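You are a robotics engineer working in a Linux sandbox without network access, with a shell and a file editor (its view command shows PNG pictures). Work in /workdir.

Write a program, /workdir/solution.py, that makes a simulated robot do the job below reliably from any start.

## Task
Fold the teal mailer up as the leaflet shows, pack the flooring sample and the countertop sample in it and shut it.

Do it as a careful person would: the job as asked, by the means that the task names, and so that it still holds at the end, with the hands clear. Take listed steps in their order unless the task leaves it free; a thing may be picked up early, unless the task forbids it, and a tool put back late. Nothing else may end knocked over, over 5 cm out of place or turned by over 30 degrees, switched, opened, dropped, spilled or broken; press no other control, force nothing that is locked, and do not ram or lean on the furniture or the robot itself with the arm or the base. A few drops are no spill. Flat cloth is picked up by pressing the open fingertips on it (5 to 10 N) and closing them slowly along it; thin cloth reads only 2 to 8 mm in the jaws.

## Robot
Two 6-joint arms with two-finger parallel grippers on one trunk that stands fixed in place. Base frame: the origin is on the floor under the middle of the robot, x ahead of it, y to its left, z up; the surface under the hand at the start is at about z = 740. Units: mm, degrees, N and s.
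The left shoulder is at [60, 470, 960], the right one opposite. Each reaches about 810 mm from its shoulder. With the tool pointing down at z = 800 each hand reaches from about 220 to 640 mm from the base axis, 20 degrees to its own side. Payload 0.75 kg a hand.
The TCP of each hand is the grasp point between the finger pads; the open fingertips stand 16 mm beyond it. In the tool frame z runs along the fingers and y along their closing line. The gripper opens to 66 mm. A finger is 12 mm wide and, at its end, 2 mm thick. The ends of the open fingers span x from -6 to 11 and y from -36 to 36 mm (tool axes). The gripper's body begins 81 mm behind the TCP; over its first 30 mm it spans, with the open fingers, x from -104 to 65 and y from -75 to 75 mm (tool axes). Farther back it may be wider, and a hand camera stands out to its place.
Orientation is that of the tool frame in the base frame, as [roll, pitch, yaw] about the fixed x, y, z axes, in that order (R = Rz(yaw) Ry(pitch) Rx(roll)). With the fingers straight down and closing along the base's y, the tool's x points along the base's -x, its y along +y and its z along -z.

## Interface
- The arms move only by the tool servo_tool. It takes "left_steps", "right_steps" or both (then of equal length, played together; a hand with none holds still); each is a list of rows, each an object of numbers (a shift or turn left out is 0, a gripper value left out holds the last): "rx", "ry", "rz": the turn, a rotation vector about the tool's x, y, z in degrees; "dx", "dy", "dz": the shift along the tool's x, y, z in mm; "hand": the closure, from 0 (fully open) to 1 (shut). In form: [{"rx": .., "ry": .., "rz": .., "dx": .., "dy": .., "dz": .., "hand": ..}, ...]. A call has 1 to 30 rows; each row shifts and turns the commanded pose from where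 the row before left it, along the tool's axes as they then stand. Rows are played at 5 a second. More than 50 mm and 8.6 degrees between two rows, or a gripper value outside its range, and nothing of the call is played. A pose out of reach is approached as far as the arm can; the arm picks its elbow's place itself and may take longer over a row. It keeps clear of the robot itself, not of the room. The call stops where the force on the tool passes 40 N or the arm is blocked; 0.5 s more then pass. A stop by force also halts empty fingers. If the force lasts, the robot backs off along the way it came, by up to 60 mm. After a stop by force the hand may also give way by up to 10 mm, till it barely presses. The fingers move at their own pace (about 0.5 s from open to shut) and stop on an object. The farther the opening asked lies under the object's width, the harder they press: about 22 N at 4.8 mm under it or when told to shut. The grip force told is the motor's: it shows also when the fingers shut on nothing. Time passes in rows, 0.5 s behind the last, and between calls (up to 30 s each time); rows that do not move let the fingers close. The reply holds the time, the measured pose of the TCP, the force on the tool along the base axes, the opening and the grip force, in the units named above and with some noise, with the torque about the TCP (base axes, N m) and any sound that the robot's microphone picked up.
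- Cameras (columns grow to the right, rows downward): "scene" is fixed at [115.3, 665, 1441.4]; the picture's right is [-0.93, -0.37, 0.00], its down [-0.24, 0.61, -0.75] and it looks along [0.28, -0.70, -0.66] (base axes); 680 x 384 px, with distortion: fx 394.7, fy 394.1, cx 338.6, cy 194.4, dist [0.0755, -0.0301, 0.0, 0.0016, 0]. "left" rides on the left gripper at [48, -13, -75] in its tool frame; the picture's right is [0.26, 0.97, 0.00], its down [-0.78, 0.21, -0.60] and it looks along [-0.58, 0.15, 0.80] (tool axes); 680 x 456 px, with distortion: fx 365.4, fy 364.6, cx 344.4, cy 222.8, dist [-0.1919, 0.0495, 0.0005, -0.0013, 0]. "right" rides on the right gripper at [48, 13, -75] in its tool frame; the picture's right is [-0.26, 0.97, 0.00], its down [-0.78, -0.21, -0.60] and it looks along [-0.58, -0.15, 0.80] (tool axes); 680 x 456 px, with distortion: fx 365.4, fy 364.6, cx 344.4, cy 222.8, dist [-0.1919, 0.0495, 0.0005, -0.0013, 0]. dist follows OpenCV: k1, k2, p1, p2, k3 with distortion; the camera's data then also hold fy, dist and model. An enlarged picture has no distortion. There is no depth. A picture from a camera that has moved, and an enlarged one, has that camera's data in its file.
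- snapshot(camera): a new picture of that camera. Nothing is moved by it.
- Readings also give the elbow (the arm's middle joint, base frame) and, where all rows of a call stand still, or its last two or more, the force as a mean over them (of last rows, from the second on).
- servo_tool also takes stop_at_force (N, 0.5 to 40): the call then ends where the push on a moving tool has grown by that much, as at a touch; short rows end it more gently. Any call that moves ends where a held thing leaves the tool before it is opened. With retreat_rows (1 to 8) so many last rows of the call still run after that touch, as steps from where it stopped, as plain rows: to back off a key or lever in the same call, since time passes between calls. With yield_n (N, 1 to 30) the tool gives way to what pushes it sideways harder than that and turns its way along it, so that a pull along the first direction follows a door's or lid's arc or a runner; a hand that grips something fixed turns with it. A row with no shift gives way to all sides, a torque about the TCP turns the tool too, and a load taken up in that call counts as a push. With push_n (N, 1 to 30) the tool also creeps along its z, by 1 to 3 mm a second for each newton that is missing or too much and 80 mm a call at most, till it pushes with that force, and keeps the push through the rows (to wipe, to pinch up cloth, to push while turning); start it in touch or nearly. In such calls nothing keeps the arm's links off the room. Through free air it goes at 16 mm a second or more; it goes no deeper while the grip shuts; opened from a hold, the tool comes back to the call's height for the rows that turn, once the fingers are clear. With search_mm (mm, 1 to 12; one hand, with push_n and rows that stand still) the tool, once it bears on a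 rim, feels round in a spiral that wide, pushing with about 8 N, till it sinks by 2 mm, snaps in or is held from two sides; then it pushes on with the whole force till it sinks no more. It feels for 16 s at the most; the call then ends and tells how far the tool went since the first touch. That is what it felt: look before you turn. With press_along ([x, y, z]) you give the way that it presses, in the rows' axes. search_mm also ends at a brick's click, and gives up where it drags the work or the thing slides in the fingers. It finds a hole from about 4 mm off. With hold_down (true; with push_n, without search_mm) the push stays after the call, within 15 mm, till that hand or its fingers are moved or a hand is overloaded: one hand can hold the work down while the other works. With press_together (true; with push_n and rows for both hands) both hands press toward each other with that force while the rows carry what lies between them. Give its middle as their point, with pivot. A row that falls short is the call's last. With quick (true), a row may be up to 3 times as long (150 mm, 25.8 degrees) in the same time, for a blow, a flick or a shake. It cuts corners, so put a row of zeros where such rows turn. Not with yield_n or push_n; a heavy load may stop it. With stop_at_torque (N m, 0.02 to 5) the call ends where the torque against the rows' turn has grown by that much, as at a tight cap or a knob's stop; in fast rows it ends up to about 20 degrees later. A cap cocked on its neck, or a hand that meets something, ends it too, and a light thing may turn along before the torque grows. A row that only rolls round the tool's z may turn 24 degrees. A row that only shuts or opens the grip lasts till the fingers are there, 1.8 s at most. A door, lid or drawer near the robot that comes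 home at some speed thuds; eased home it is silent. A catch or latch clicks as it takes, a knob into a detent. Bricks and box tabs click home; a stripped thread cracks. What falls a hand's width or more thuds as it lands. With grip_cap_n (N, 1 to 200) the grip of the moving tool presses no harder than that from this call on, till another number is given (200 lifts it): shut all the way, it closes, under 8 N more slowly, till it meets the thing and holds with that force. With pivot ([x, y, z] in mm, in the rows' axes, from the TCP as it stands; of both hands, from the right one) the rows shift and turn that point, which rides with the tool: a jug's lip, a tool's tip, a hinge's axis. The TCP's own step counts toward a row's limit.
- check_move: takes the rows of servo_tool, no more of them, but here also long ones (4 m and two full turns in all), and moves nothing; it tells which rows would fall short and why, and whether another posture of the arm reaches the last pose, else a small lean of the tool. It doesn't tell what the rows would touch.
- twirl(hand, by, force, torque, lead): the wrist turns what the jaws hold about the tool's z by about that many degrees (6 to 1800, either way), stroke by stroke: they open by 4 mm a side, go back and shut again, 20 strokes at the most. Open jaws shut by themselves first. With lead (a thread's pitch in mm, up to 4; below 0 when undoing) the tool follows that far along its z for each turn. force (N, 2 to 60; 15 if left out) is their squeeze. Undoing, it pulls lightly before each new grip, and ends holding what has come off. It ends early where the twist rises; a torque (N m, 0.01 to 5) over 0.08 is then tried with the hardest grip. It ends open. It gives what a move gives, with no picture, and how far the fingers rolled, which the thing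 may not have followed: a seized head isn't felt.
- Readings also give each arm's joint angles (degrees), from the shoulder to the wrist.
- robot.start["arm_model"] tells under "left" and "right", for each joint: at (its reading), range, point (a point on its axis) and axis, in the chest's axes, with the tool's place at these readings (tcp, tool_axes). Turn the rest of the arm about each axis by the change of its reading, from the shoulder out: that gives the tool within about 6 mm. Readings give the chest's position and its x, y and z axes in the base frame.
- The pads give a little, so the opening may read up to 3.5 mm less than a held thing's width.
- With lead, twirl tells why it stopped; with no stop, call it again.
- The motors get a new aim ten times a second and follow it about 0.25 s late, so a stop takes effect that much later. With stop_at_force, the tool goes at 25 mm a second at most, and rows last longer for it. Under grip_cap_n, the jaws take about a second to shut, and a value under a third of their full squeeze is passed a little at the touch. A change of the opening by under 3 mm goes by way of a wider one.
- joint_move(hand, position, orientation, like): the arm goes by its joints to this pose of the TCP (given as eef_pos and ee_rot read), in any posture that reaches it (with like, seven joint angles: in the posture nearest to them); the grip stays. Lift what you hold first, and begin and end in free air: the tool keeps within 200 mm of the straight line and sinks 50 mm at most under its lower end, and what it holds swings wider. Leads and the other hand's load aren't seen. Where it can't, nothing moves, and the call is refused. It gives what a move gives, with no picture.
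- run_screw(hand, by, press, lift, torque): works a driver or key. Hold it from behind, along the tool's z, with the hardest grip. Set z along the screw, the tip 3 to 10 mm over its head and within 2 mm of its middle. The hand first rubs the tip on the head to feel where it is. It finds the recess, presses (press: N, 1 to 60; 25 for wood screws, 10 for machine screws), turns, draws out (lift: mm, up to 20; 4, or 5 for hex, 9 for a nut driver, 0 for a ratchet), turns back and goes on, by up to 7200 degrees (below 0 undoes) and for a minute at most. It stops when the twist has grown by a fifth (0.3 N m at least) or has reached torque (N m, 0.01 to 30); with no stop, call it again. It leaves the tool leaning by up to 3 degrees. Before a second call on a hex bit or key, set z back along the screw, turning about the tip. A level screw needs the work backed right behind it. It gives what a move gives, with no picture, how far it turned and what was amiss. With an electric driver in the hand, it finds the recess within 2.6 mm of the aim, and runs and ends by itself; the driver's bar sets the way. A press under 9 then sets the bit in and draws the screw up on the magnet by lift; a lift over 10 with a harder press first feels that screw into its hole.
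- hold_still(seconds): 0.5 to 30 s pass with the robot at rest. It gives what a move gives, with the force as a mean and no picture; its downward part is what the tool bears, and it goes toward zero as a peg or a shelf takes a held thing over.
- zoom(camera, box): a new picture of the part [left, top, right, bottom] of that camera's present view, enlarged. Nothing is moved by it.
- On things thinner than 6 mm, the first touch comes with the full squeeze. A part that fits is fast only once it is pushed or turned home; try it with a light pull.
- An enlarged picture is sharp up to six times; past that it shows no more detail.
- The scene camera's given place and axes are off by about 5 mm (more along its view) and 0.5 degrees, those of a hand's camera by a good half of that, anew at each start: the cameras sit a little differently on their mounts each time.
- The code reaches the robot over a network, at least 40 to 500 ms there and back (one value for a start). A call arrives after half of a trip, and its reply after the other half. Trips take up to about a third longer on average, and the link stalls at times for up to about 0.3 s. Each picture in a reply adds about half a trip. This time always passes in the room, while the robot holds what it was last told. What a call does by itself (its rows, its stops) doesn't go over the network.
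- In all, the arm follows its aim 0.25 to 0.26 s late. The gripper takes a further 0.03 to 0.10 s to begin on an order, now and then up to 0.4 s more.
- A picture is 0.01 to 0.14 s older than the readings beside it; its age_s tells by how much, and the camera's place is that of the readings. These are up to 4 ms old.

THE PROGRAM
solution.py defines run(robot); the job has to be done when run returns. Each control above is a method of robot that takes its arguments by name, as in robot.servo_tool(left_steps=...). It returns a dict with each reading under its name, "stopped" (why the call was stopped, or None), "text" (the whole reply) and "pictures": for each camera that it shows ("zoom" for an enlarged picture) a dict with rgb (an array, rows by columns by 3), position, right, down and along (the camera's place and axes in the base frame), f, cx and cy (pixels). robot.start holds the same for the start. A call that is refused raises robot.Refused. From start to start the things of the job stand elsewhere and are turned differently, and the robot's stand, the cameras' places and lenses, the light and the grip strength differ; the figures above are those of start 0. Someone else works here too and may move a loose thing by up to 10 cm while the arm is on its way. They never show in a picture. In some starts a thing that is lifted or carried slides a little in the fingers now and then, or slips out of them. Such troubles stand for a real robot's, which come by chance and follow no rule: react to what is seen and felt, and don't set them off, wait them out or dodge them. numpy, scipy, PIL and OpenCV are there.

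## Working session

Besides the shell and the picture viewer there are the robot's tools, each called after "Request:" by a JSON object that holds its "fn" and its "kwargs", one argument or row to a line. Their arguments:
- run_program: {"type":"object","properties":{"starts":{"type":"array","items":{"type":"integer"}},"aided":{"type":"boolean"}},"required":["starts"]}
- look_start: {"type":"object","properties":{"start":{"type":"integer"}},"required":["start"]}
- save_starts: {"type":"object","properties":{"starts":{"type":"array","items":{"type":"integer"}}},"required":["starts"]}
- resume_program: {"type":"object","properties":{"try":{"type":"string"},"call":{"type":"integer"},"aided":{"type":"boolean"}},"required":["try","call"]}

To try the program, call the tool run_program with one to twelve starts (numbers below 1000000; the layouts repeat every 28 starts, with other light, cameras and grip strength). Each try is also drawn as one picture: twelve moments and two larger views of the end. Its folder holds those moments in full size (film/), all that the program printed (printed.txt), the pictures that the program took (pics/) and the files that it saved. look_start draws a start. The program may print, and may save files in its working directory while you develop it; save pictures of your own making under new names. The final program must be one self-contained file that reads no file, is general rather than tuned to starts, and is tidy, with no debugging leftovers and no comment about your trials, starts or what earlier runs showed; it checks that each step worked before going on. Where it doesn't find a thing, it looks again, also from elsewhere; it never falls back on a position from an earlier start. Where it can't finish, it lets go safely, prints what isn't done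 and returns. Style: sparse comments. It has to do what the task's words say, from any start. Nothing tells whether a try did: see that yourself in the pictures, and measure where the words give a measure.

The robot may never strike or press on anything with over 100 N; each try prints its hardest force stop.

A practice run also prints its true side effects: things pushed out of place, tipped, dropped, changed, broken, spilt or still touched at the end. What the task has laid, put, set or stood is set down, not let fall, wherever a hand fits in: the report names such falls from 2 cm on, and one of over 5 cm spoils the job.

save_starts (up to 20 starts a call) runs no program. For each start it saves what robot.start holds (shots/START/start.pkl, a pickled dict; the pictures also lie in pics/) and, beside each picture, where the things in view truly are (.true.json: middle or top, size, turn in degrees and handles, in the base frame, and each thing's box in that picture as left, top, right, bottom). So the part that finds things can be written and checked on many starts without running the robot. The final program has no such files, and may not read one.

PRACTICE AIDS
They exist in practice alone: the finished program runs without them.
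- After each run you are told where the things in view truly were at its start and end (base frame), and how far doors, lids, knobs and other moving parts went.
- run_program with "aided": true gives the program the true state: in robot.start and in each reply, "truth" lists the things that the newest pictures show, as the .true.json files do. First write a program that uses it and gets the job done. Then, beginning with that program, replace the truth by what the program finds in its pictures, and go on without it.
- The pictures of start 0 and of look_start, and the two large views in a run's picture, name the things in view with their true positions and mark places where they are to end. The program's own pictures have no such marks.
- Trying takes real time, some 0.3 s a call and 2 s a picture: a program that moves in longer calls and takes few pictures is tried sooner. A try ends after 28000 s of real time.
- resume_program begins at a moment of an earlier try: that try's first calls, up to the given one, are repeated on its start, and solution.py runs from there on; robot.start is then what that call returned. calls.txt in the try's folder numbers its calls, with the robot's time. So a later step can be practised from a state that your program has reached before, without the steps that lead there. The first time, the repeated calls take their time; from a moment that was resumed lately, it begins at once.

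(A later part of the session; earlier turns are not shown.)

```bash
cd /workdir; python3 dev/lg.py '079_start4' m 655 691 | cut -c1-150;  python3 dev/lg.py '079_start4' f 600 691 | cut -c1-150; python3 dev/lg.py '079_start22' m 958 978 | cut -c1-150; python3 dev/lg.py '079_start25' m 738 756 | cut -c1-150
```

```text
== 079_start4
657 t1352 M337,-5,741/-89/0  -> [17 shutting the lid]
658 hut>push_lid_shut>rest L(-305,-8,174 e-2,3,4 F5,5,0 g65.0) M337,-5,741/-89/0 f=90 b=84 l=-5 t=62 Rfe=90 Rbe=90 Ro=90 Rr=91 Ri=88 Rw=100 Lfe=90 Lbe
659 shut>push_lid_shut R(1,120,210 e1,0,16 F-3,3,2 g64.6) M337,-5,741/-89/0   
660 t>push_lid_shut>settle R(-2,118,186 e-2,-2,-8 F-2,2,4 g64.6) M337,-5,741/-89/0   
661 t>push_lid_shut>settle R(1,120,191 e1,1,-4 F-1,-1,-5 g64.6) M337,-5,741/-89/0   
662 t>push_lid_shut>settle R(-1,119,197 e-1,-1,3 F-7,8,-0 g64.6) M337,-5,741/-89/0   
663 shut>push_lid_shut R(1,1,147 e1,7,9 F2,-1,3 g64.5) M337,-5,741/-89/0 l=41 t=74  
664 shut>push_lid_shut R(-0,-4,140 e-0,1,2 F-11,9,1 g64.6) M338,-5,741/-89/0 t=79  
665 t>push_lid_shut>settle R(-1,-6,138 e-1,-1,-1 F-12,7,1 g64.6) M338,-5,741/-89/0 l=42 t=80  
666 t>push_lid_shut>settle R(-0,-5,139 e-0,1,1 F11,-7,-0 g64.7) M338,-5,741/-89/0 l=41 t=81  
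667 t>push_lid_shut>settle R(0,-5,138 e0,0,-0 F11,-7,0 g64.6) M338,-5,741/-89/0   
668 shut>push_lid_shut R(-0,-10,77 e-0,8,4 F-11,9,2 g65.0) M348,-6,741/-89/0 l=87 t=56  
669 shut>push_lid_shut R(1,-16,78 e1,2,5 F11,-8,16 g63.7) M342,-7,741/-89/0 l=91 t=34  
670 hut>push_lid_shut>wait M343,-6,741/-89/0 t=28  
671 hut>push_lid_shut>lift R(1,-16,139 e1,2,-1 F-0,-0,-5 g64.5) M342,-6,741/-89/0 l=57 t=47  
672 hut>push_lid_shut>rest R(258,-18,169 e1,1,-1 F-6,6,-0 g64.5) L(-264,-7,174 e-1,4,4 F-5,-5,-2 g65.0) M342,-6,741/-89/0   
676 hut>push_lid_shut>rest L(-307,-11,173 e-3,3,3 F5,6,1 g65.0) M342,-6,741/-89/0   
677 shut>push_lid_shut R(-0,116,210 e-0,-2,16 F5,-6,-3 g64.5) M342,-6,741/-89/0   
678 t>push_lid_shut>settle R(-1,120,188 e-1,2,-6 F10,-11,-1 g64.5) M342,-6,741/-89/0   
679 t>push_lid_shut>settle R(2,116,187 e2,-1,-8 F-12,14,1 g64.5) M342,-6,741/-89/0   
680 t>push_lid_shut>settle R(-0,118,197 e-0,0,2 F-4,5,-2 g64.5) M342,-6,741/-89/0   
681 shut>push_lid_shut R(1,-2,146 e1,5,8 F-2,1,3 g64.5) M342,-6,741/-89/0   
682 shut>push_lid_shut R(0,-8,137 e0,-0,-1 F-13,8,-1 g64.5) M342,-6,741/-89/0   
683 t>push_lid_shut>settle R(0,-7,138 e0,0,-0 F-11,6,-0 g64.5) M342,-6,741/-89/0   
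684 shut>push_lid_shut R(0,-12,76 e0,6,4 F-10,8,-1 g64.7) M355,-5,741/-88/0 l=88 t=52  
685 shut>push_lid_shut R(0,-16,77 e0,1,5 F10,-8,14 g63.6) M351,-5,741/-88/0 l=92 t=26  
686 hut>push_lid_shut>wait M351,-5,741/-88/0 t=21  
687 hut>push_lid_shut>lift R(1,-16,140 e1,1,0 F0,-1,-5 g64.4) M349,-5,741/-88/0 l=58 t=40  
688 hut>push_lid_shut>rest R(257,-25,170 e2,0,-0 F-6,7,-0 g64.4) L(-265,-11,175 e-1,4,5 F-5,-5,-1 g65.0) M349,-5,741/-88/0   
   691 !! could not shut the lid shut>done>look
== 079_start4
604 t1214 M340,-2,741/-90/0  -> [14 tuck flap]
   609 bend_tuck>still_there>look 0.7,-1.3,0.6 hits 465 0.92 Rr 97/91 Lr 97/91
   619 fold_tuck>done>look 0.2,0.5,0.1 hits 284 0.98 Rr 97/91 Lr 97/91
619 t1254 M341,-7,741/-90/0  -> [15 right wing]
   623 old_front>still_there>look -0.8,1.7,0.3 hits 212 0.98 Rr 97/91 Lr 98/91
   638 fold_wing>stands>look -0.5,0.5,-0.3 hits 296 0.98 Rr 98/91 Lr 98/91
638 t1304 M338,-5,741/-89/0  -> [16 left wing]
   642 old_front>still_there>look 0.1,-0.3,0.1 hits 297 0.99 Rr 98/91 Lr 98/91
   657 fold_wing>stands>look -0.3,0.2,-0.2 hits 286 0.97 Rr 98/91 Lr 99/91
657 t1352 M337,-5,741/-89/0  -> [17 shutting the lid]
   675 shut>done>look -0.3,-0.1,0.2 hits 234 0.86 t 82/47 Rr 98/91 Lr 99/91
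   691 shut>done>look -0.5,-0.2,-0.4 hits 250 0.86 t 82/40 Rr 98/91 Lr 99/91
   691 !! could not shut the lid shut>done>look
== 079_start22
960 t1967 M346,-8,741/-92/0  -> [17 shutting the lid]
961 hut>push_lid_shut>rest L(-304,-40,174 e-1,-1,4 F5,7,0 g64.6) M346,-8,741/-92/0 f=90 b=84 l=-3 t=48 Rfe=90 Rbe=90 Ro=90 Rr=91 Ri=89 Rw=100 Lfe=90 L
962 shut>push_lid_shut R(1,119,202 e1,-2,8 F-8,8,3 g66.0) M346,-8,741/-92/0   
963 t>push_lid_shut>settle R(1,120,190 e1,-1,-4 F11,-9,-3 g66.0) M346,-8,741/-92/0   
964 t>push_lid_shut>settle R(1,119,194 e1,-1,-0 F-13,11,2 g66.0) M346,-8,741/-92/0   
965 t>push_lid_shut>settle R(-0,120,192 e-0,-1,-2 F11,-10,-2 g66.0) M346,-8,741/-92/0   
966 shut>push_lid_shut R(1,1,146 e1,5,8 F-3,1,4 g66.0) M346,-8,741/-93/0 l=41 t=71  
967 shut>push_lid_shut R(1,-5,141 e1,-0,3 F-12,7,2 g66.0) M346,-8,741/-93/0 l=43 t=75  
968 t>push_lid_shut>settle R(-2,-5,139 e-2,-1,1 F12,-6,0 g66.0) M347,-8,741/-93/0 l=41 t=78  
969 t>push_lid_shut>settle R(1,-7,136 e1,-2,-2 F-0,-2,4 g66.0) M347,-9,741/-92/0 t=80  
970 t>push_lid_shut>settle R(2,-4,137 e2,0,-1 F-2,1,-2 g66.0) M348,-9,741/-92/0 l=40 t=83  
971 shut>push_lid_shut R(0,-13,77 e0,5,5 F-11,7,-1 g66.0) M355,-10,741/-93/0 l=85 t=56  
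972 shut>push_lid_shut R(0,-19,76 e0,-1,4 F10,-5,15 g65.4) M350,-9,741/-92/0 l=91 t=32  
973 hut>push_lid_shut>wait M350,-9,741/-92/0 t=27  
974 hut>push_lid_shut>lift R(1,-18,141 e1,-1,1 F2,-0,-4 g66.0) M349,-9,741/-93/0 l=57 t=45  
975 hut>push_lid_shut>rest R(256,-12,172 e-0,-1,2 F-6,6,1 g66.0) L(-264,-38,174 e-1,-1,4 F-5,-5,-1 g64.6) M349,-9,741/-93/0   
== 079_start25
740 t1398 M344,-7,741/-89/0  -> [17 shutting the lid]
741 hut>push_lid_shut>rest L(-305,-20,168 e-5,-0,-2 F6,7,-1 g64.7) M344,-7,741/-89/0 f=89 b=84 l=-8 t=64 Rfe=90 Rbe=90 Ro=90 Rr=90 Ri=90 Rw=90 Lfe=90 
742 shut>push_lid_shut R(-1,120,210 e-1,1,16 F-5,5,2 g65.9) M344,-7,741/-89/0   
743 t>push_lid_shut>settle R(-0,118,183 e-0,-1,-11 F0,3,4 g65.9) M344,-7,741/-89/0   
744 t>push_lid_shut>settle R(0,118,188 e0,-1,-7 F0,-1,-5 g65.9) M344,-7,741/-89/0   
745 t>push_lid_shut>settle R(-1,120,198 e-1,1,3 F-4,4,-2 g65.9) M344,-7,741/-89/0   
746 shut>push_lid_shut R(3,1,146 e3,8,8 F4,-2,3 g65.8) M344,-7,741/-89/0 l=39 t=77  
747 shut>push_lid_shut R(0,-4,140 e0,2,2 F-11,8,1 g65.9) M345,-7,741/-89/0 t=83  
748 t>push_lid_shut>settle R(-0,-6,138 e-0,0,0 F-11,8,1 g65.9) M345,-7,741/-90/0   
749 shut>push_lid_shut R(-4,-7,92 e-4,10,20 F-8,8,10 g65.9) M348,-5,741/-89/0 l=66 t=96  
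750 shut>push_lid_shut R(-4,-8,95 e-4,9,23 F12,-8,24 g65.1) M347,-5,741/-89/0 f=84 l=68 t=90  
751 hut>push_lid_shut>wait M347,-5,741/-89/0   
752 hut>push_lid_shut>lift R(0,-13,139 e0,4,-1 F0,-0,-5 g66.0) M346,-6,741/-89/0 l=43 t=66  
753 hut>push_lid_shut>rest R(261,-23,169 e2,2,-1 F-5,7,-1 g66.0) L(-262,-18,169 e-2,2,-1 F-5,-5,-0 g64.7) M345,-9,741/-90/0   
```

View /workdir/runs/079_start4/film.png

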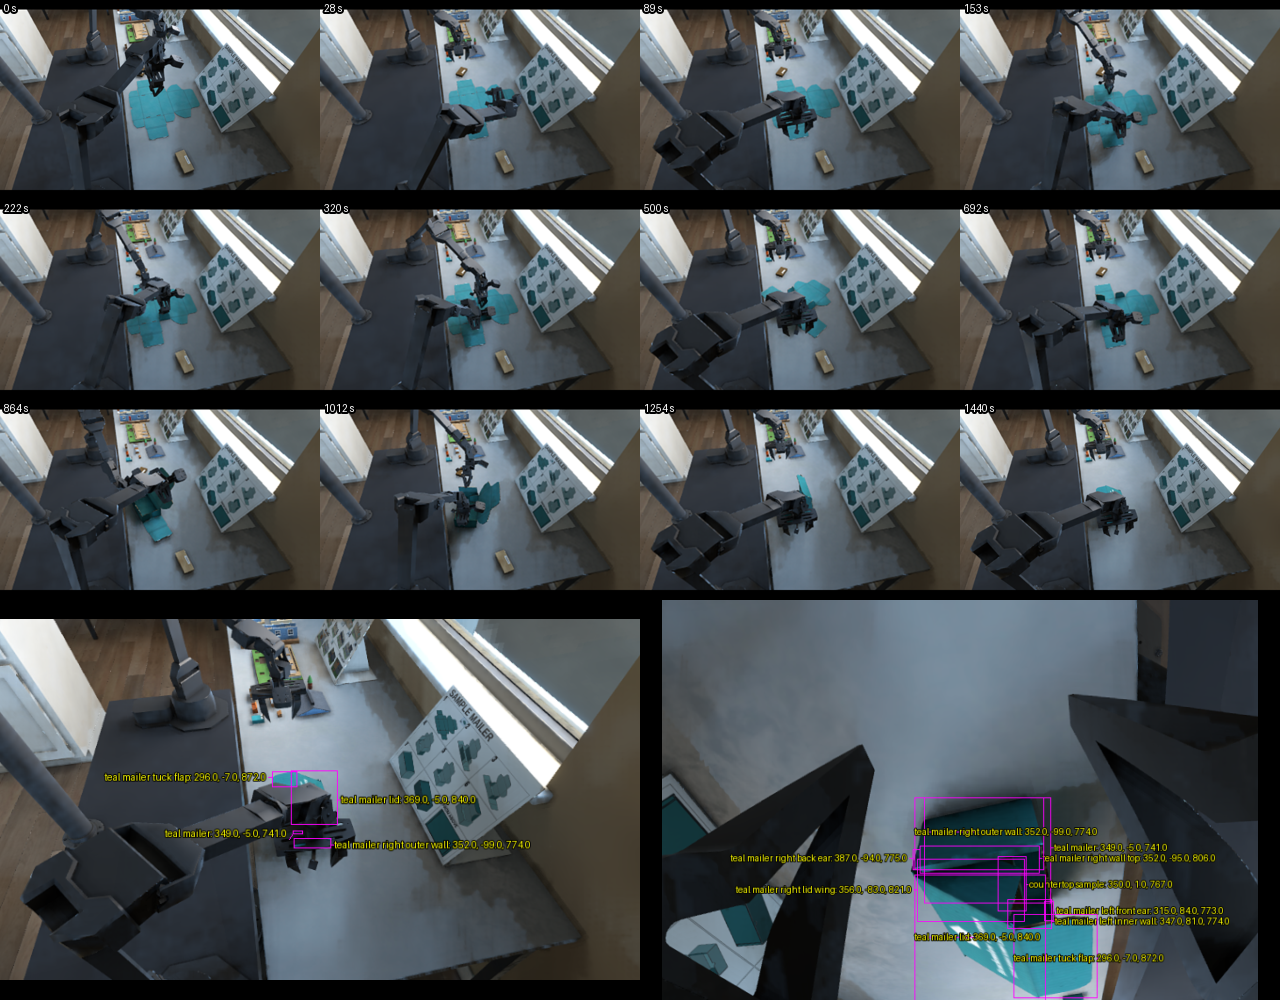

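```bash
cd /workdir; grep -n "def shut" -A32 dev/s6.py | cut -c1-220; ls runs | grep -E "^07[56]"; cut -c1-200 runs/076*/printed.txt | head -50
```

```text
43:def shut(b,s):
44-    b.place(b.r); h=HAND[s]; o=HAND[-s]; b.a[h].tip=TIP.copy(); u=s*15; side=rot(b.M[:,1],s*15)
45-    def at(t,bend,off=0):
46-        P=ontuck(b,t,bend,u,38,-2.5-off); D=b.M.T@(onlid(b,t,u,87,-4)-P); lean=max(-5,np.degrees(np.arctan2(D[2],D[1]))); gap=66 if lean==-5 else min(66,np.linalg.norm(D)); c,k=cs(lean)
47-        return P+b.M@(0,c,k)*gap/2,side@across(b,-s,0,lean),1-gap/66
48-    b.go(**{h:[(b.world(s*60,-60,235),at(0,66)[1],0,FREE),(at(-5,66)[0]+30*UP,None),at(-5,66,4)]})
49-    b.go(**{h:[at(t,np.interp(t,(0,45),(68,80))) for t in np.linspace(0,45,6)]},step=7); b.show(h,'lid')
50-    R=rot(b.M[:,0],-22)@rot(b.M[:,1],-s*25)@along(b,0,0,-1); P=b.world(-s*15,62+6,b.z[o]+42)
51-    b.go(**{o:[(P+b.M@(-s*130,40,60),R,0,FREE),(P+b.M@(0,25,10),R),(P,R)]}); b.show(o,'stop')
52-    for way in ([(48,92),(52,108)],[(58,109),(65,108)]):
53-        b.go(**{h:[at(*k) for k in way]},step=4); b.show(h,'tuck')
54-    def press(t,lean,gap):
55-        c,k=cs(lean); return onlid(b,t,u,90,-2)-b.M@(0,c,k)*gap/2,side@across(b,-s,0,lean),1-gap/66
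56-    b.go(**{h:[press(70,25,55),press(80,8,66),press(90,0,66)]},step=4); b.show(h,'down')
57-    b.press(h,-8*UP); b.show(h,'pressed'); b.wait(8); lift(b,h,o,z=140); b.show(h,'off'); b.wait(15); b.show(h,'later')
58-def s_shut(b): shut(b,1)
59-def s_at(b): b.c=np.array([345,0,740.]); b.M=rot(UP,-90)
60:def shut(b,s):
61-    b.place(b.r); h=HAND[s]; a=b.a[h]; a.tip=TIP.copy()
62-    def at(v,z,tilt=0,lean=12):
63-        c,k=cs(tilt); return b.world(0,v+33*c,b.z[h]+z+33*k),rot(b.M[:,0],tilt)@rot(b.M[:,1],s*lean)@across(b,-s,0),0
64-    arc=lambda t,r=125:at(62-r*cs(t)[1],66.5+r*cs(t)[0],0,np.interp(t,(0,50),(25,8)))
65-    b.go(**{h:[(*at(20,230,0,30),FREE),at(70,222,0,30),arc(-10,140),arc(-10,130)]}); b.settle(h); b.show(h,'behind')
66-    for ts in ((0,10,20),(30,40,50,55)):
67-        b.go(**{h:[arc(t) for t in ts]},step=5); b.show(h,'arc')
68-    b.settle(h)
69-    for v,z in ((-41,120),(-41,105),(-39,92),(-38,84),(-41,78),(-50,73)):
70-        b.go(**{h:[(*at(v,z,0,8),-2*UP)]},step=2.5); b.show(h,'down')
71-    b.go(**{h:[(*at(-50,78,-10,8),-10*UP)]},step=2.5); b.show(h,'press'); b.wait(8); lift(b,h,z=140); b.show(h,'off'); b.wait(20); b.show(h,'later')
72-def s_shut(b): park(b,-1,300,300); shut(b,1)
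075_start4
076_start4
== shut from call 300
307 behind r tip (-0.3 116.6 194.5) e (-0.3 -0.9 3.6) F (11.5 -11.9 -3.7) M346,-2,741/-91/0 bw=85 l=-14 lbe=90 liw=86 llwg=98 lwt=93 rbe=90 riw=86 rlwg=101 row=90 rwt=94 tf=64
308 arc r tip (0.5 53.2 183.1) e (0.5 0.9 2.8) F (-11.0 10.1 0.0) M346,-2,741/-91/0 bw=85 l=13 lbe=90 liw=86 llwg=98 lwt=93 rbe=90 riw=86 rlwg=101 row=90 rwt=94 tf=66
309 arc r tip (-1.0 -7.0 138.4) e (-1.0 0.4 3.8) F (-9.9 6.6 0.8) M347,-2,741/-91/0 bw=85 fw=87 l=35 liw=86 llwg=98 low=90 lwt=93 rfe=90 riw=86 rlwg=101 rwt=94 tf=85
314 down r tip (-1.4 -5.8 118.7) e (-1.4 2.2 2.3) F (-1.7 2.0 6.8) M347,-2,741/-91/0 bw=85 fw=87 l=40 lbe=90 liw=86 llwg=98 low=90 lwt=93 riw=86 rlwg=101 rwt=94 tf=97
315 down r tip (-2.4 -7.8 103.9) e (-2.4 0.2 2.5) F (-1.2 0.1 7.6) M347,-2,741/-91/0 bw=85 fw=87 l=50 lbe=90 liw=86 llwg=98 low=90 lwt=93 riw=86 rlwg=101 rwt=94 tf=100
316 down r tip (-3.8 -6.5 93.7) e (-3.8 -0.5 5.2) F (0.0 -1.3 9.4) M347,-2,741/-91/0 bw=85 fw=87 l=58 lbe=90 liw=86 llwg=98 low=90 lwt=93 riw=86 rlwg=101 rwt=94 tf=104
317 down r tip (-4.4 -5.9 87.9) e (-4.4 -0.9 7.5) F (-1.7 -2.1 10.1) M347,-2,742/-91/0 bw=85 fw=87 l=64 lbe=90 liw=86 llwg=98 low=90 lwt=93 riw=86 rlwg=101 rwt=94 tf=107
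318 down r tip (-4.7 -8.4 82.1) e (-4.7 -0.4 7.7) F (-0.9 -1.1 11.2) M347,-2,742/-91/0 bw=85 fw=87 l=71 lbe=90 liw=86 llwg=98 low=90 lwt=93 riw=86 rlwg=101 rwt=94 tf=105
319 down r tip (-4.4 -10.9 80.0) e (-4.4 6.1 10.5) F (-12.0 8.0 4.1) M346,-2,741/-91/0 bw=85 fw=87 l=74 lbe=90 liw=86 llwg=98 low=90 lwt=93 riw=86 rlwg=101 rwt=94 tf=102
320 press r tip (-3.0 -11.3 79.5) e (-3.0 6.2 10.9) F (11.0 -7.4 15.8) M345,-3,743/-91/2 bw=85 fw=87 l=83 lbe=90 liw=86 llwg=98 low=90 lwt=93 riw=86 rlwg=101 rwt=94 tf=92
322 off r tip (0.3 -13.6 140.7) e (0.3 3.9 0.7) F (-0.1 -0.5 -5.0) M346,-4,741/-92/0 bw=85 fw=87 l=98 liw=86 llwg=98 low=90 lwt=93 rfe=90 riw=86 rlwg=101 rwt=94 tf=81
323 later r tip (0.3 -13.6 140.7) e (0.3 3.9 0.7) F (-0.1 -0.5 -5.0) M346,-4,741/-92/0 bw=85 fw=87 l=98 lbe=90 liw=86 llwg=98 low=90 lwt=93 riw=86 rlwg=101 rwt=94 tf=81
== end 323
real 52
```

```bash
cd /workdir; python3 dev/lg.py '079_start2' m 631 646 | cut -c1-150; python3 dev/lg.py '079_start2' f 586 650 | cut -c1-150;  python3 dev/lg.py '079_start10' m 868 882 | cut -c1-150; python3 dev/lg.py '079_start10' f 821 882 | cut -c1-150; python3 dev/lg.py '079_start2' m 462 483 both | cut -c1-190;  python3 dev/lg.py '079_start10' m 660 680 both | cut -c1-190; python3 dev/lg.py '079_start4' m 444 464 both | cut -c1-190
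```

```text
== 079_start2
631 pack>rest R(267,-22,175 e2,1,5 F-2,2,-2 g64.8) L(-254,-10,168 e1,3,-2 F7,6,-1 g63.8) M339,2,741/-89/0 f=85 b=84 l=-31 t=-1 Rfe=90 Rbe=90 Ro=90 Rr=
631 t1144 M339,2,741/-89/0  -> [14 tuck flap]
632 fold_tuck>bend_tuck R(131,153,206 e7,-10,4 F2,-10,1 g64.8) M339,2,741/-89/0   
633 fold_tuck>bend_tuck R(122,167,208 e-1,3,6 F3,-10,2 g64.8) M339,2,741/-89/0   
637 fold_tuck>bend_tuck R(51,151,188 e-1,1,6 F5,-10,2 g64.8) M339,2,741/-89/0   
638 ld_tuck>bend_tuck>grip R(50,154,188 e-2,3,6 F3,-6,2 g1.6) M339,2,741/-89/0 t=-2  
639 fold_tuck>bend_tuck R(50,55,193 e-2,17,29 F-1,2,4 g1.7) M366,3,741/-89/0 l=3 t=68  
640 fold_tuck>bend_tuck R(49,38,170 e-3,0,5 F3,-6,4 g1.7) M407,4,748/-90/7 l=22 t=82  
641 ld_tuck>bend_tuck>wait M408,5,749/-90/7   
642 fold_tuck>bend_tuck R(120,19,207 e-3,-0,5 F-4,5,-5 g40.1) M401,1,741/-92/0 l=3 t=45  
643 ld_tuck>bend_tuck>rest R(260,-22,174 e-3,2,4 F4,-6,-2 g64.9) M401,1,741/-92/0   
646 t1182 M401,1,741/-92/0  -> [15 right wing]
== 079_start2
   586 fold_left_side>look -1.4,-1.2,-0.5 hits 190 0.99 f 93/85 Rr 97/80 Ri 86/100 Lr 97/80 Li 86/99
586 t1070 M339,2,741/-89/0  -> [13 packing the samples]
   588 floor pack>grasp 421,-406,38 true 419,-410,38 1 0.00
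   598 pack>lay_in>look -0.6,-2.4,-0.3 hits 158 1.00 f 93/85 Rr 97/80 Ri 86/100 Lr 97/80 Li 86/99
   611 count pack>grasp 379,305,0 true 382,305,180 1 0.00
   621 pack>lay_in>look 0.2,2.0,-0.7 hits 95 1.00 f 93/85 Rr 97/80 Ri 86/100 Lr 97/80 Li 86/99
631 t1144 M339,2,741/-89/0  -> [14 tuck flap]
   636 bend_tuck>still_there>look 0.1,-1.5,-0.5 hits 438 0.96 Rr 98/80 Ri 86/100 Lr 98/80 Li 86/99
   646 fold_tuck>done>look -60.1,-0.8,2.3 hits 55 0.26 l -49/3 t 62/45 Rr 98/80 Ri 86/100 Lr 98/80 Li 86/99
   646 fold_tuck>done>look -0.9,-0.6,-1.1 hits 245 0.83 f 93/85 t 62/45 Rr 98/80 Ri 86/100 Lr 98/80 Li 86/99
646 t1182 M401,1,741/-92/0  -> [15 right wing]
   650 old_front>still_there>look 1.6,1.8,-2.9 hits 192 0.95 t 62/45 Rr 98/80 Ri 86/100 Lr 98/80 Li 86/99
== 079_start10
868 pack>rest R(264,-21,178 e2,-4,8 F-1,2,-0 g64.9) L(-258,-19,168 e0,1,-2 F6,7,-1 g65.0) M339,1,741/-90/0 f=84 b=83 l=-23 t=-1 Rfe=90 Rbe=90 Ro=90 Rr
868 t1539 M339,1,741/-90/0  -> [14 tuck flap]
869 fold_tuck>bend_tuck R(129,139,221 e5,-8,8 F2,-8,2 g64.9) M339,1,741/-90/0   
870 fold_tuck>bend_tuck R(124,146,223 e1,-2,10 F4,-8,1 g64.9) M339,1,741/-90/0   
874 fold_tuck>bend_tuck R(52,134,204 e-0,-3,12 F6,-7,1 g64.9) M339,1,741/-90/0   
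875 ld_tuck>bend_tuck>grip R(50,136,204 e-2,-1,11 F2,-5,1 g1.4) M339,2,741/-90/0 l=-21  
876 fold_tuck>bend_tuck R(51,52,194 e-1,11,29 F-1,2,3 g1.5) M384,1,742/-90/1 l=13 t=61  
877 fold_tuck>bend_tuck R(50,37,173 e-2,-3,8 F3,-4,5 g1.5) M402,2,749/-91/8 l=18 t=87  
878 ld_tuck>bend_tuck>wait M403,2,749/-91/8   
879 fold_tuck>bend_tuck R(122,20,211 e-1,-2,9 F-4,5,-5 g40.0) M379,-2,741/-91/0 l=2 t=50  
880 ld_tuck>bend_tuck>rest R(258,-22,177 e-1,-1,7 F5,-5,-1 g64.9) M379,-2,741/-91/0   
== 079_start10
   821 fold_left_side>look -1.5,-0.6,-0.2 hits 417 0.87 l -33/-23 t -6/-1 Rr 98/79 Ri 86/100 Rw 9/0 Lr 97/81 Li 86/98 Lw 10/0
821 t1463 M339,1,741/-90/0  -> [13 packing the samples]
   823 floor pack>grasp 311,-404,111 true 309,-405,111 1 0.00
   833 pack>lay_in>look -0.8,-2.0,0.2 hits 270 0.82 l -30/-23 t -6/-1 Rr 98/79 Ri 86/100 Rw 8/0 Lr 97/81 Li 86/98 Lw 9/0
   848 count pack>grasp 351,309,-0 true 353,311,179 1 0.00
   858 pack>lay_in>look -0.8,0.9,-0.9 hits 321 0.96 Rr 98/79 Ri 86/100 Rw 6/0 Lr 98/81 Li 86/98
868 t1539 M339,1,741/-90/0  -> [14 tuck flap]
   873 bend_tuck>still_there>look -0.9,-0.5,0.1 hits 536 0.91 Rr 98/79 Ri 86/100 Lr 99/81 Li 86/98
== 079_start2
462 ck_wall>haul_back_wall R(37,-58,48 e2,-2,-2 F-1,1,7 g2.5) L(-89,100,33 e-2,2,-2 F-9,-10,2 g30.1) M314,23,742/-76/0 f=88 Rfe=100 Rbe=102 Ri=11 Lfe=100 Lbe=92 Li=9  
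463 >haul_back_wall>settle R(37,-58,48 e2,-2,-2 F-1,1,7 g2.5) L(-86,99,36 e1,1,1 F-1,-2,-4 g30.1) M314,23,742/-76/0   
464 >haul_back_wall>settle R(37,-58,48 e2,-1,-2 F-1,0,8 g2.5) L(-87,98,36 e0,-0,1 F11,11,-6 g30.1) M314,23,742/-76/0   
465 >haul_back_wall>settle R(37,-58,48 e2,-1,-2 F-1,-0,7 g2.5) L(-86,98,35 e1,-0,-1 F-9,-9,4 g30.1) M314,23,742/-76/0   
466 ll>haul_back_wall>grip R(38,-58,48 e2,-1,-2 F1,1,9 g2.5) L(-86,99,34 e1,1,-2 F-12,-10,4 g1.9) M314,22,742/-76/0 Lbe=91  
467 ck_wall>haul_back_wall R(38,-58,48 e2,-2,-2 F-1,0,8 g2.5) L(-87,53,53 e-1,32,14 F8,6,2 g1.8) M313,22,741/-76/0 b=57  
468 ck_wall>haul_back_wall R(38,-58,48 e2,-2,-2 F-1,1,7 g2.5) L(-87,26,42 e-1,5,3 F2,2,15 g1.9) M313,22,741/-76/0 b=90  
469 ll>haul_back_wall>calm R(38,-58,48 e2,-2,-2 F0,1,8 g2.5) L(-87,26,41 e-1,5,2 F2,2,11 g1.8) M313,22,741/-76/0   
473 aise_back_wall>release R(80,-56,127 e1,0,-2 F-5,6,-2 g40.7) L(-87,23,41 e-1,4,2 F1,1,10 g1.8) M313,22,741/-76/0 f=85  
474 raise_back_wall>press R(81,-57,127 e2,-1,-2 F-6,7,-3 g40.7) L(-87,23,40 e-0,-1,-1 F6,-1,24 g1.8) M313,22,741/-76/0 b=92  
475 e_back_wall>press>calm R(81,-57,127 e2,-1,-2 F-5,6,-3 g40.7) L(-87,22,40 e-0,-1,-1 F3,-1,14 g1.8) M313,22,742/-76/0   
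475 t780 M313,22,742/-76/0  -> [10 leaning the lid back]
476 lean_lid_back R(-5,35,208 e-0,-1,-2 F7,-7,-2 g0.0) L(-87,22,40 e-0,-1,-1 F2,-2,12 g1.8) M313,22,742/-76/0   
477 lean_lid_back R(-7,177,153 e-2,-6,6 F8,-14,1 g0.0) L(-88,23,40 e-1,-0,-1 F2,0,13 g1.8) M329,19,742/-68/0 l=-55 t=-3 Lbe=82  
478 lean_lid_back R(-8,182,147 e-3,-2,-0 F6,-10,0 g0.0) L(-88,23,40 e-1,-0,-1 F2,-1,14 g1.8) M329,19,742/-68/0 l=-58  
479 lean_lid_back R(94,56,214 e-1,-1,-3 F-5,9,-2 g0.0) L(-88,23,40 e-1,-0,-1 F-0,0,13 g1.8) M330,19,742/-68/0 l=-33 t=-2  
480 lean_lid_back>rest R(279,-62,169 e1,-1,-1 F-4,7,0 g66.0) L(-88,23,40 e-1,-0,-1 F1,-1,13 g1.8) M330,19,742/-68/0   
483 t803 M330,19,742/-68/0  -> [11 right side wall]
== 079_start10
660 ck_wall>haul_back_wall R(39,-56,45 e2,-1,-2 F0,1,9 g2.5) L(-89,99,35 e-2,1,0 F-10,-10,2 g29.9) M309,23,742/-75/0 f=89 Rfe=100 Rbe=102 Ri=10 Lfe=100 Lbe=92 Li=9  
661 >haul_back_wall>settle R(39,-56,45 e2,-1,-2 F-0,1,9 g2.5) L(-87,99,34 e0,1,-1 F-10,-9,3 g29.9) M309,23,742/-75/0   
662 >haul_back_wall>settle R(39,-56,45 e2,-1,-2 F-1,1,9 g2.5) L(-86,98,34 e1,-0,-1 F10,11,-5 g29.9) M309,23,742/-75/0   
663 ll>haul_back_wall>grip R(39,-56,45 e2,-1,-2 F0,1,9 g2.5) L(-88,99,35 e-1,1,-0 F9,11,0 g1.9) M309,23,741/-75/0 Lbe=90  
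664 ck_wall>haul_back_wall R(39,-57,45 e2,-1,-2 F-0,1,9 g2.5) L(-89,50,54 e-1,30,14 F10,4,1 g1.9) M308,23,741/-75/0 b=58  
665 ck_wall>haul_back_wall R(39,-57,45 e2,-1,-2 F-1,-0,9 g2.5) L(-89,24,43 e-1,3,3 F2,2,14 g2.0) M308,23,741/-75/0 b=89  
666 ll>haul_back_wall>calm R(39,-57,45 e2,-1,-2 F1,1,9 g2.5) L(-89,23,43 e-1,3,3 F4,2,8 g1.9) M308,23,741/-75/0   
670 aise_back_wall>release R(77,-55,125 e-2,1,-2 F-5,6,-3 g40.2) L(-89,23,43 e-1,2,3 F2,2,9 g1.9) M308,23,742/-75/0 f=84  
671 raise_back_wall>press R(78,-55,125 e-1,1,-2 F-4,6,-3 g40.2) L(-90,21,41 e-1,-2,-2 F8,-1,19 g2.0) M308,23,742/-75/0 b=92 Lbe=89  
672 e_back_wall>press>calm R(78,-55,125 e-1,1,-2 F-5,5,-4 g40.2) L(-90,21,41 e-1,-2,-2 F1,-1,11 g1.9) M308,23,742/-75/0   
672 t1078 M308,23,742/-75/0  -> [10 leaning the lid back]
673 lean_lid_back R(-7,38,211 e-2,2,0 F7,-8,-2 g0.2) L(-90,21,41 e-1,-2,-2 F3,-1,9 g1.9) M308,24,742/-75/0   
674 lean_lid_back R(-8,182,155 e-3,-2,9 F8,-14,1 g0.2) L(-91,23,41 e-2,0,-2 F2,1,10 g1.9) M360,24,742/-47/0 l=-42 t=-3 Lbe=61  
675 lean_lid_back R(-7,185,150 e-2,2,3 F6,-11,1 g0.2) L(-91,23,41 e-2,0,-2 F2,1,10 g1.9) M361,24,742/-47/0 l=-45  
676 lean_lid_back R(94,60,214 e-1,4,-2 F-6,8,0 g0.2) L(-92,23,41 e-3,-0,-2 F1,-0,11 g1.9) M364,25,743/-45/1 l=-24 t=-2 Lbe=60 Lo=1  
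677 lean_lid_back>rest R(273,-63,169 e-2,1,-1 F-4,8,-1 g65.7) L(-92,23,41 e-3,-0,-2 F0,-0,9 g1.9) M364,25,743/-45/1   
680 t1101 M364,25,743/-45/1  -> [11 right side wall]
== 079_start4
445 ck_wall>haul_back_wall R(40,-56,44 e1,-1,-1 F-1,1,8 g1.9) L(-87,99,34 e-0,1,-1 F-8,-8,4 g29.8) M307,20,742/-76/0 f=90 Rfe=101 Rbe=102 Ri=10 Lfe=101 Lbe=92 Li=10  
446 >haul_back_wall>settle R(40,-56,44 e1,-1,-1 F-1,1,9 g1.9) L(-87,99,34 e-0,-0,-0 F-9,-9,3 g29.8) M307,20,742/-76/0   
447 ll>haul_back_wall>grip R(40,-56,44 e1,-1,-1 F-2,0,10 g1.9) L(-88,99,35 e-1,0,0 F-10,-9,4 g1.9) M307,20,742/-76/0   
448 ck_wall>haul_back_wall R(40,-56,44 e1,-1,-1 F2,0,10 g1.9) L(-90,54,54 e-2,34,13 F4,5,-2 g1.9) M305,20,742/-75/0 b=54 Lbe=90  
449 ck_wall>haul_back_wall R(40,-56,44 e2,-1,-1 F-1,0,10 g1.9) L(-90,21,40 e-2,1,-1 F1,2,14 g1.9) M305,20,741/-75/0 b=92  
450 ll>haul_back_wall>calm R(40,-56,44 e2,-1,-1 F0,-0,9 g1.9) L(-90,21,40 e-2,1,-1 F0,-0,10 g1.9) M305,20,741/-75/0   
454 aise_back_wall>release R(80,-55,121 e-1,-0,-3 F-6,7,-3 g40.0) L(-89,24,40 e-2,1,-1 F-1,0,8 g1.9) M305,20,741/-75/0   
455 raise_back_wall>press R(80,-55,121 e0,-1,-3 F-5,6,-4 g40.0) L(-89,24,40 e-0,0,-0 F5,-1,26 g1.9) M305,20,741/-75/0   
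456 e_back_wall>press>calm R(80,-55,121 e0,-1,-3 F-5,5,-4 g40.0) L(-89,24,40 e-0,0,-0 F-3,1,16 g1.9) M305,20,741/-75/0   
456 t844 M305,20,741/-75/0  -> [10 leaning the lid back]
457 lean_lid_back R(-5,36,210 e-0,-0,-1 F7,-7,-2 g0.0) L(-89,24,40 e-0,0,-0 F-3,0,14 g1.9) M305,20,741/-75/0   
458 lean_lid_back R(-7,180,151 e-2,-4,4 F9,-14,-1 g0.0) L(-89,24,40 e0,0,-0 F-2,1,14 g1.9) M305,20,741/-75/0 l=-59 t=-4  
459 lean_lid_back R(-7,184,146 e-2,0,-1 F2,-6,2 g0.0) L(-89,24,40 e0,0,-0 F-2,-0,15 g1.9) M305,20,741/-75/0 l=-61  
460 lean_lid_back R(94,57,213 e-1,0,-4 F-6,9,-1 g0.0) L(-89,24,40 e0,0,-0 F-2,0,15 g1.9) M305,20,741/-75/0 l=-35 t=-2  
461 lean_lid_back>rest R(275,-61,168 e-1,-1,-2 F-3,8,-2 g65.6) L(-89,24,40 e0,0,-0 F-1,1,14 g1.9) M305,20,741/-75/0   
464 t868 M305,20,741/-75/0  -> [11 right side wall]
```

```bash
cd /workdir; python3 dev/lg.py '079_start10' m 313 526 | grep -v "rest\|>land\|hold_upright\|press_on\|lift" | cut -c1-140 | head -120
```

```text
== 079_start10
313 t476 M313,-11,741/-92/0  -> [4 front wall]
322 ront>bring>slide>carry L(-145,39,27 e1,1,-2 F8,8,-0 g1.7) M336,13,742/-57/0   
323 ing>slide>carry>settle L(-145,37,28 e0,-1,-1 F7,7,0 g1.7) M334,14,742/-56/0   
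324 ing>slide>carry>settle L(-146,38,30 e-0,-0,1 F-7,-6,1 g1.7) M335,15,743/-57/1   
325 nt>bring>slide>release L(-80,73,118 e1,0,-0 F-0,0,-4 g29.7) M335,15,742/-57/0   
330 fold_front>pry R(54,-129,69 e-1,2,-1 F2,-3,2 g65.9) M335,15,742/-57/0   
334 fold_front>pry R(55,-131,5 e-0,-0,0 F-1,2,3 g65.9) M335,15,742/-57/0   
339 fold_front>pry R(55,-65,2 e-0,-1,-1 F3,-6,14 g65.6) M335,15,742/-57/0   
340 fold_front>pry R(55,-129,2 e0,2,-0 F-4,8,-4 g66.0) M335,15,742/-57/0   
341 fold_front>pry>skim R(55,-129,2 e-0,2,0 F-0,2,-1 g66.0) M335,15,742/-57/0   
342 fold_front>pry>skim R(55,-128,0 e-0,1,-1 F3,-8,2 g66.0) M335,15,742/-57/0   
343 fold_front>pry>skim R(55,-127,1 e-0,1,-1 F2,-1,-0 g66.0) M335,15,742/-57/0   
344 fold_front>pry>skim R(56,-126,1 e0,0,-1 F4,-7,1 g66.0) M335,15,742/-57/0   
345 fold_front>pry>skim R(56,-124,1 e1,-0,-2 F4,-7,3 g66.0) M335,15,742/-57/0   
346 fold_front>pry>skim R(55,-122,2 e0,0,-1 F4,-7,2 g66.0) M335,15,742/-57/0   
347 fold_front>pry>skim R(55,-120,1 e0,-0,-1 F4,-8,2 g66.0) M335,15,742/-57/0   
348 fold_front>pry>skim R(55,-118,1 e0,-0,-1 F3,-8,2 g66.1) M337,15,742/-56/0   
353 fold_front>pry R(55,-56,2 e0,-1,-0 F3,-9,19 g65.8) M339,16,742/-56/0   
354 fold_front>pry R(55,-54,2 e0,-1,-1 F5,-13,23 g64.6) M339,17,742/-56/0   
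355 fold_front>pry R(55,-54,2 e-0,0,0 F4,-16,22 g64.8) M339,18,742/-56/0 f=12  
356 fold_front>pry R(59,-53,-9 e5,1,-11 F0,-1,10 g0.0) M323,1,742/-57/0 f=0  
357 fold_front>pry R(54,-54,82 e-1,0,-0 F-4,9,-2 g66.0) M344,22,742/-56/0   
358 fold_front>pry>grip R(54,-54,82 e-1,-0,0 F-3,9,-2 g66.0) M344,22,742/-56/0   
367 _front>hold_floor>calm L(-48,23,4 e-0,0,-0 F6,0,13 g0.1) M346,21,741/-56/0   
368 fold_front>fold R(56,-123,0 e1,-2,0 F3,-14,10 g66.0) M346,21,741/-56/0   
369 fold_front>fold R(56,-78,46 e1,-48,-2 F3,-9,1 g66.0) M350,24,741/-53/0 f=1  
370 fold_front>fold R(59,-23,46 e4,7,-2 F3,-11,1 g66.0) M350,24,741/-53/0   
   373 !! the finger missed the flap fold_front>fold>stands>look
374 front>withdraw>release L(-72,22,47 e-3,1,-3 F7,-0,-5 g24.8) M345,30,742/-53/0   
376 front>withdraw>release R(57,-48,96 e2,1,-1 F-3,10,-2 g66.0) M345,30,742/-53/0   
393 ront>bring>slide>carry L(-76,72,29 e0,-0,0 F-9,-0,2 g1.6) M334,13,742/-56/0   
394 nt>bring>slide>release L(-81,72,117 e1,-1,-1 F-1,0,-6 g29.8) M334,13,742/-56/0   
399 fold_front>pry R(55,-129,70 e-0,2,0 F4,-6,2 g66.0) M334,13,742/-56/0   
403 fold_front>pry R(55,-130,5 e0,1,-0 F-0,2,3 g66.0) M334,13,742/-56/0   
408 fold_front>pry R(55,-65,2 e-0,-0,-1 F2,-9,15 g65.9) M334,13,742/-56/0 f=0  
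409 fold_front>pry R(54,-129,1 e-1,1,-1 F-4,9,-4 g66.2) M334,13,742/-56/0   
410 fold_front>pry>skim R(54,-129,1 e-1,2,-0 F-1,2,-2 g66.2) M334,13,742/-56/0   
411 fold_front>pry>skim R(54,-128,0 e-1,1,-1 F3,-8,3 g66.2) M334,13,742/-56/0   
412 fold_front>pry>skim R(55,-128,1 e-1,0,-2 F1,-2,-3 g66.2) M334,13,742/-56/0   
413 fold_front>pry>skim R(56,-126,2 e1,1,-1 F3,-6,2 g66.2) M334,13,742/-56/0   
414 fold_front>pry>skim R(56,-122,1 e1,2,-1 F4,-7,2 g66.2) M334,13,742/-56/0   
415 fold_front>pry>skim R(56,-121,1 e1,1,-2 F4,-8,2 g66.2) M334,13,742/-56/0   
416 fold_front>pry>skim R(56,-118,1 e1,1,-2 F3,-8,1 g66.2) M335,13,742/-56/0   
417 fold_front>pry>skim R(56,-117,1 e1,1,-2 F3,-8,2 g66.2) M336,14,742/-56/0   
422 fold_front>pry R(55,-56,2 e-0,-0,-0 F3,-8,19 g66.2) M337,14,742/-56/0   
423 fold_front>pry R(55,-54,2 e-0,-1,-1 F3,-13,22 g64.9) M339,15,742/-56/0   
424 fold_front>pry R(55,-53,2 e0,0,0 F5,-16,22 g64.5) M339,16,741/-56/0 f=12  
425 fold_front>pry R(59,-51,-9 e4,2,-11 F-1,-1,8 g0.0) M324,0,742/-57/0 f=0  
426 fold_front>pry R(54,-50,82 e-1,4,-1 F-4,9,-2 g65.9) M344,21,742/-56/0   
427 fold_front>pry>grip R(54,-50,82 e-1,3,-0 F-4,9,-2 g65.9) M344,21,742/-56/0   
436 _front>hold_floor>calm L(-50,22,3 e0,0,-0 F4,0,16 g0.3) M345,20,741/-56/0   
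437 fold_front>fold R(55,-122,0 e0,-1,0 F5,-19,18 g65.9) M344,20,741/-56/0   
438 fold_front>fold R(56,-77,47 e1,-46,-1 F3,-10,1 g65.9) M351,25,741/-51/0 f=2  
439 fold_front>fold R(59,-21,45 e4,9,-3 F3,-10,2 g65.9) M351,25,741/-51/0   
   442 !! the finger missed the flap fold_front>fold>stands>look
443 front>withdraw>release L(-70,20,49 e-0,0,-0 F8,-1,-6 g25.0) M346,29,741/-51/0   
445 front>withdraw>release R(56,-51,96 e2,2,-0 F-3,11,-2 g65.9) M346,29,741/-51/0   
462 ront>bring>slide>carry L(-74,75,28 e-0,0,-1 F-10,1,2 g1.9) M336,14,742/-56/1   
463 ing>slide>carry>settle L(-74,74,27 e0,-1,-2 F11,-0,-4 g1.9) M334,13,742/-57/0   
464 ing>slide>carry>settle L(-77,74,29 e-3,-0,0 F3,0,-5 g1.9) M332,16,743/-57/1   
465 ing>slide>carry>settle L(-72,74,30 e2,-1,1 F-9,-0,2 g1.9) M336,11,744/-56/1 Lbe=90  
466 nt>bring>slide>release L(-81,72,117 e1,-0,-1 F-1,-1,-6 g29.6) M337,10,742/-56/0   
471 fold_front>pry R(54,-126,69 e-1,4,-1 F3,-7,1 g65.9) M337,10,742/-56/0   
475 fold_front>pry R(55,-129,3 e-0,1,-2 F-1,2,3 g65.9) M337,10,742/-56/0   
479 fold_front>pry R(55,-63,3 e0,0,-0 F3,-9,16 g65.8) M337,10,742/-56/0 f=0  
480 fold_front>pry R(55,-126,1 e-0,3,-1 F-5,8,-4 g66.5) M337,11,742/-56/0 f=2  
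481 fold_front>pry>skim R(56,-128,0 e1,2,-1 F-2,5,-2 g66.5) M337,11,742/-56/0   
482 fold_front>pry>skim R(56,-129,0 e1,0,-2 F-1,4,-5 g66.5) M337,11,742/-56/0   
483 fold_front>pry>skim R(56,-129,1 e1,0,-2 F-2,4,-5 g66.5) M337,11,742/-56/0   
484 fold_front>pry>skim R(55,-125,4 e-0,3,0 F4,-7,2 g66.5) M337,11,742/-56/0   
485 fold_front>pry>skim R(55,-125,1 e-0,3,-1 F3,-7,3 g66.5) M337,11,742/-56/0   
486 fold_front>pry>skim R(56,-123,1 e1,2,-1 F3,-8,2 g66.5) M337,11,742/-56/0   
487 fold_front>pry>skim R(56,-121,1 e1,2,-2 F4,-8,3 g66.5) M337,11,742/-56/0   
488 fold_front>pry>skim R(56,-119,1 e1,3,-2 F3,-9,2 g66.5) M337,11,742/-56/0   
489 fold_front>pry>skim R(56,-118,1 e1,2,-2 F3,-8,2 g66.5) M338,11,742/-56/0   
490 fold_front>pry>skim R(56,-115,2 e1,2,-1 F4,-7,2 g66.5) M340,13,742/-56/0   
491 fold_front>pry>skim R(56,-115,2 e1,3,-1 F4,-7,2 g66.5) M340,13,742/-56/0   
496 fold_front>pry R(56,-56,2 e0,0,-1 F3,-10,22 g65.9) M342,15,742/-56/0   
497 fold_front>pry R(55,-53,2 e0,-1,-1 F3,-12,22 g64.8) M343,17,742/-56/0 f=3  
498 fold_front>pry R(55,-52,2 e0,1,-0 F5,-14,24 g64.9) M344,17,742/-56/0 f=15  
499 fold_front>pry R(55,-50,2 e-0,3,0 F4,-14,24 g64.3) M345,19,741/-55/0 f=26  
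500 fold_front>pry R(55,-50,82 e-0,3,-1 F-4,9,-2 g66.3) M347,20,742/-55/0 f=9  
501 fold_front>pry>grip R(55,-50,82 e-0,3,-0 F-4,10,-2 g66.3) M347,20,742/-55/0   
510 _front>hold_floor>calm L(-48,24,3 e-0,0,-0 F6,1,14 g0.1) M347,20,741/-55/0   
511 fold_front>fold R(55,-120,0 e0,1,0 F3,-15,13 g66.3) M346,20,741/-55/0   
512 fold_front>fold R(56,-80,43 e1,-49,-5 F5,-12,1 g66.3) M350,23,741/-53/0 f=59  
513 fold_front>fold R(56,-22,48 e1,9,1 F3,-13,3 g66.3) M350,23,741/-53/0 f=121  
517 fold_front>fold R(56,-11,31 e1,2,-1 F4,-15,12 g66.3) M351,23,741/-53/0 f=146 Rfe=-25 Lfe=-25  
518 fold_front>fold>settle R(56,-12,32 e1,2,-1 F-4,8,4 g66.3) M351,23,741/-53/0 Rfe=-27 Lfe=-27  
519 fold_front>fold>settle R(56,-12,33 e1,1,1 F-2,10,2 g66.3) M351,23,741/-53/0 f=144 Rfe=-24 Lfe=-24  
520 fold_front>fold>wait M351,23,741/-53/0 f=142 Rfe=-19 Lfe=-19  
521 fold_front>fold R(54,-72,111 e-1,4,0 F0,-0,-5 g66.3) M351,23,741/-53/0 f=84 Rfe=-10 Lfe=-10  
526 t825 M349,24,742/-52/0  -> [5 right front ear]
```

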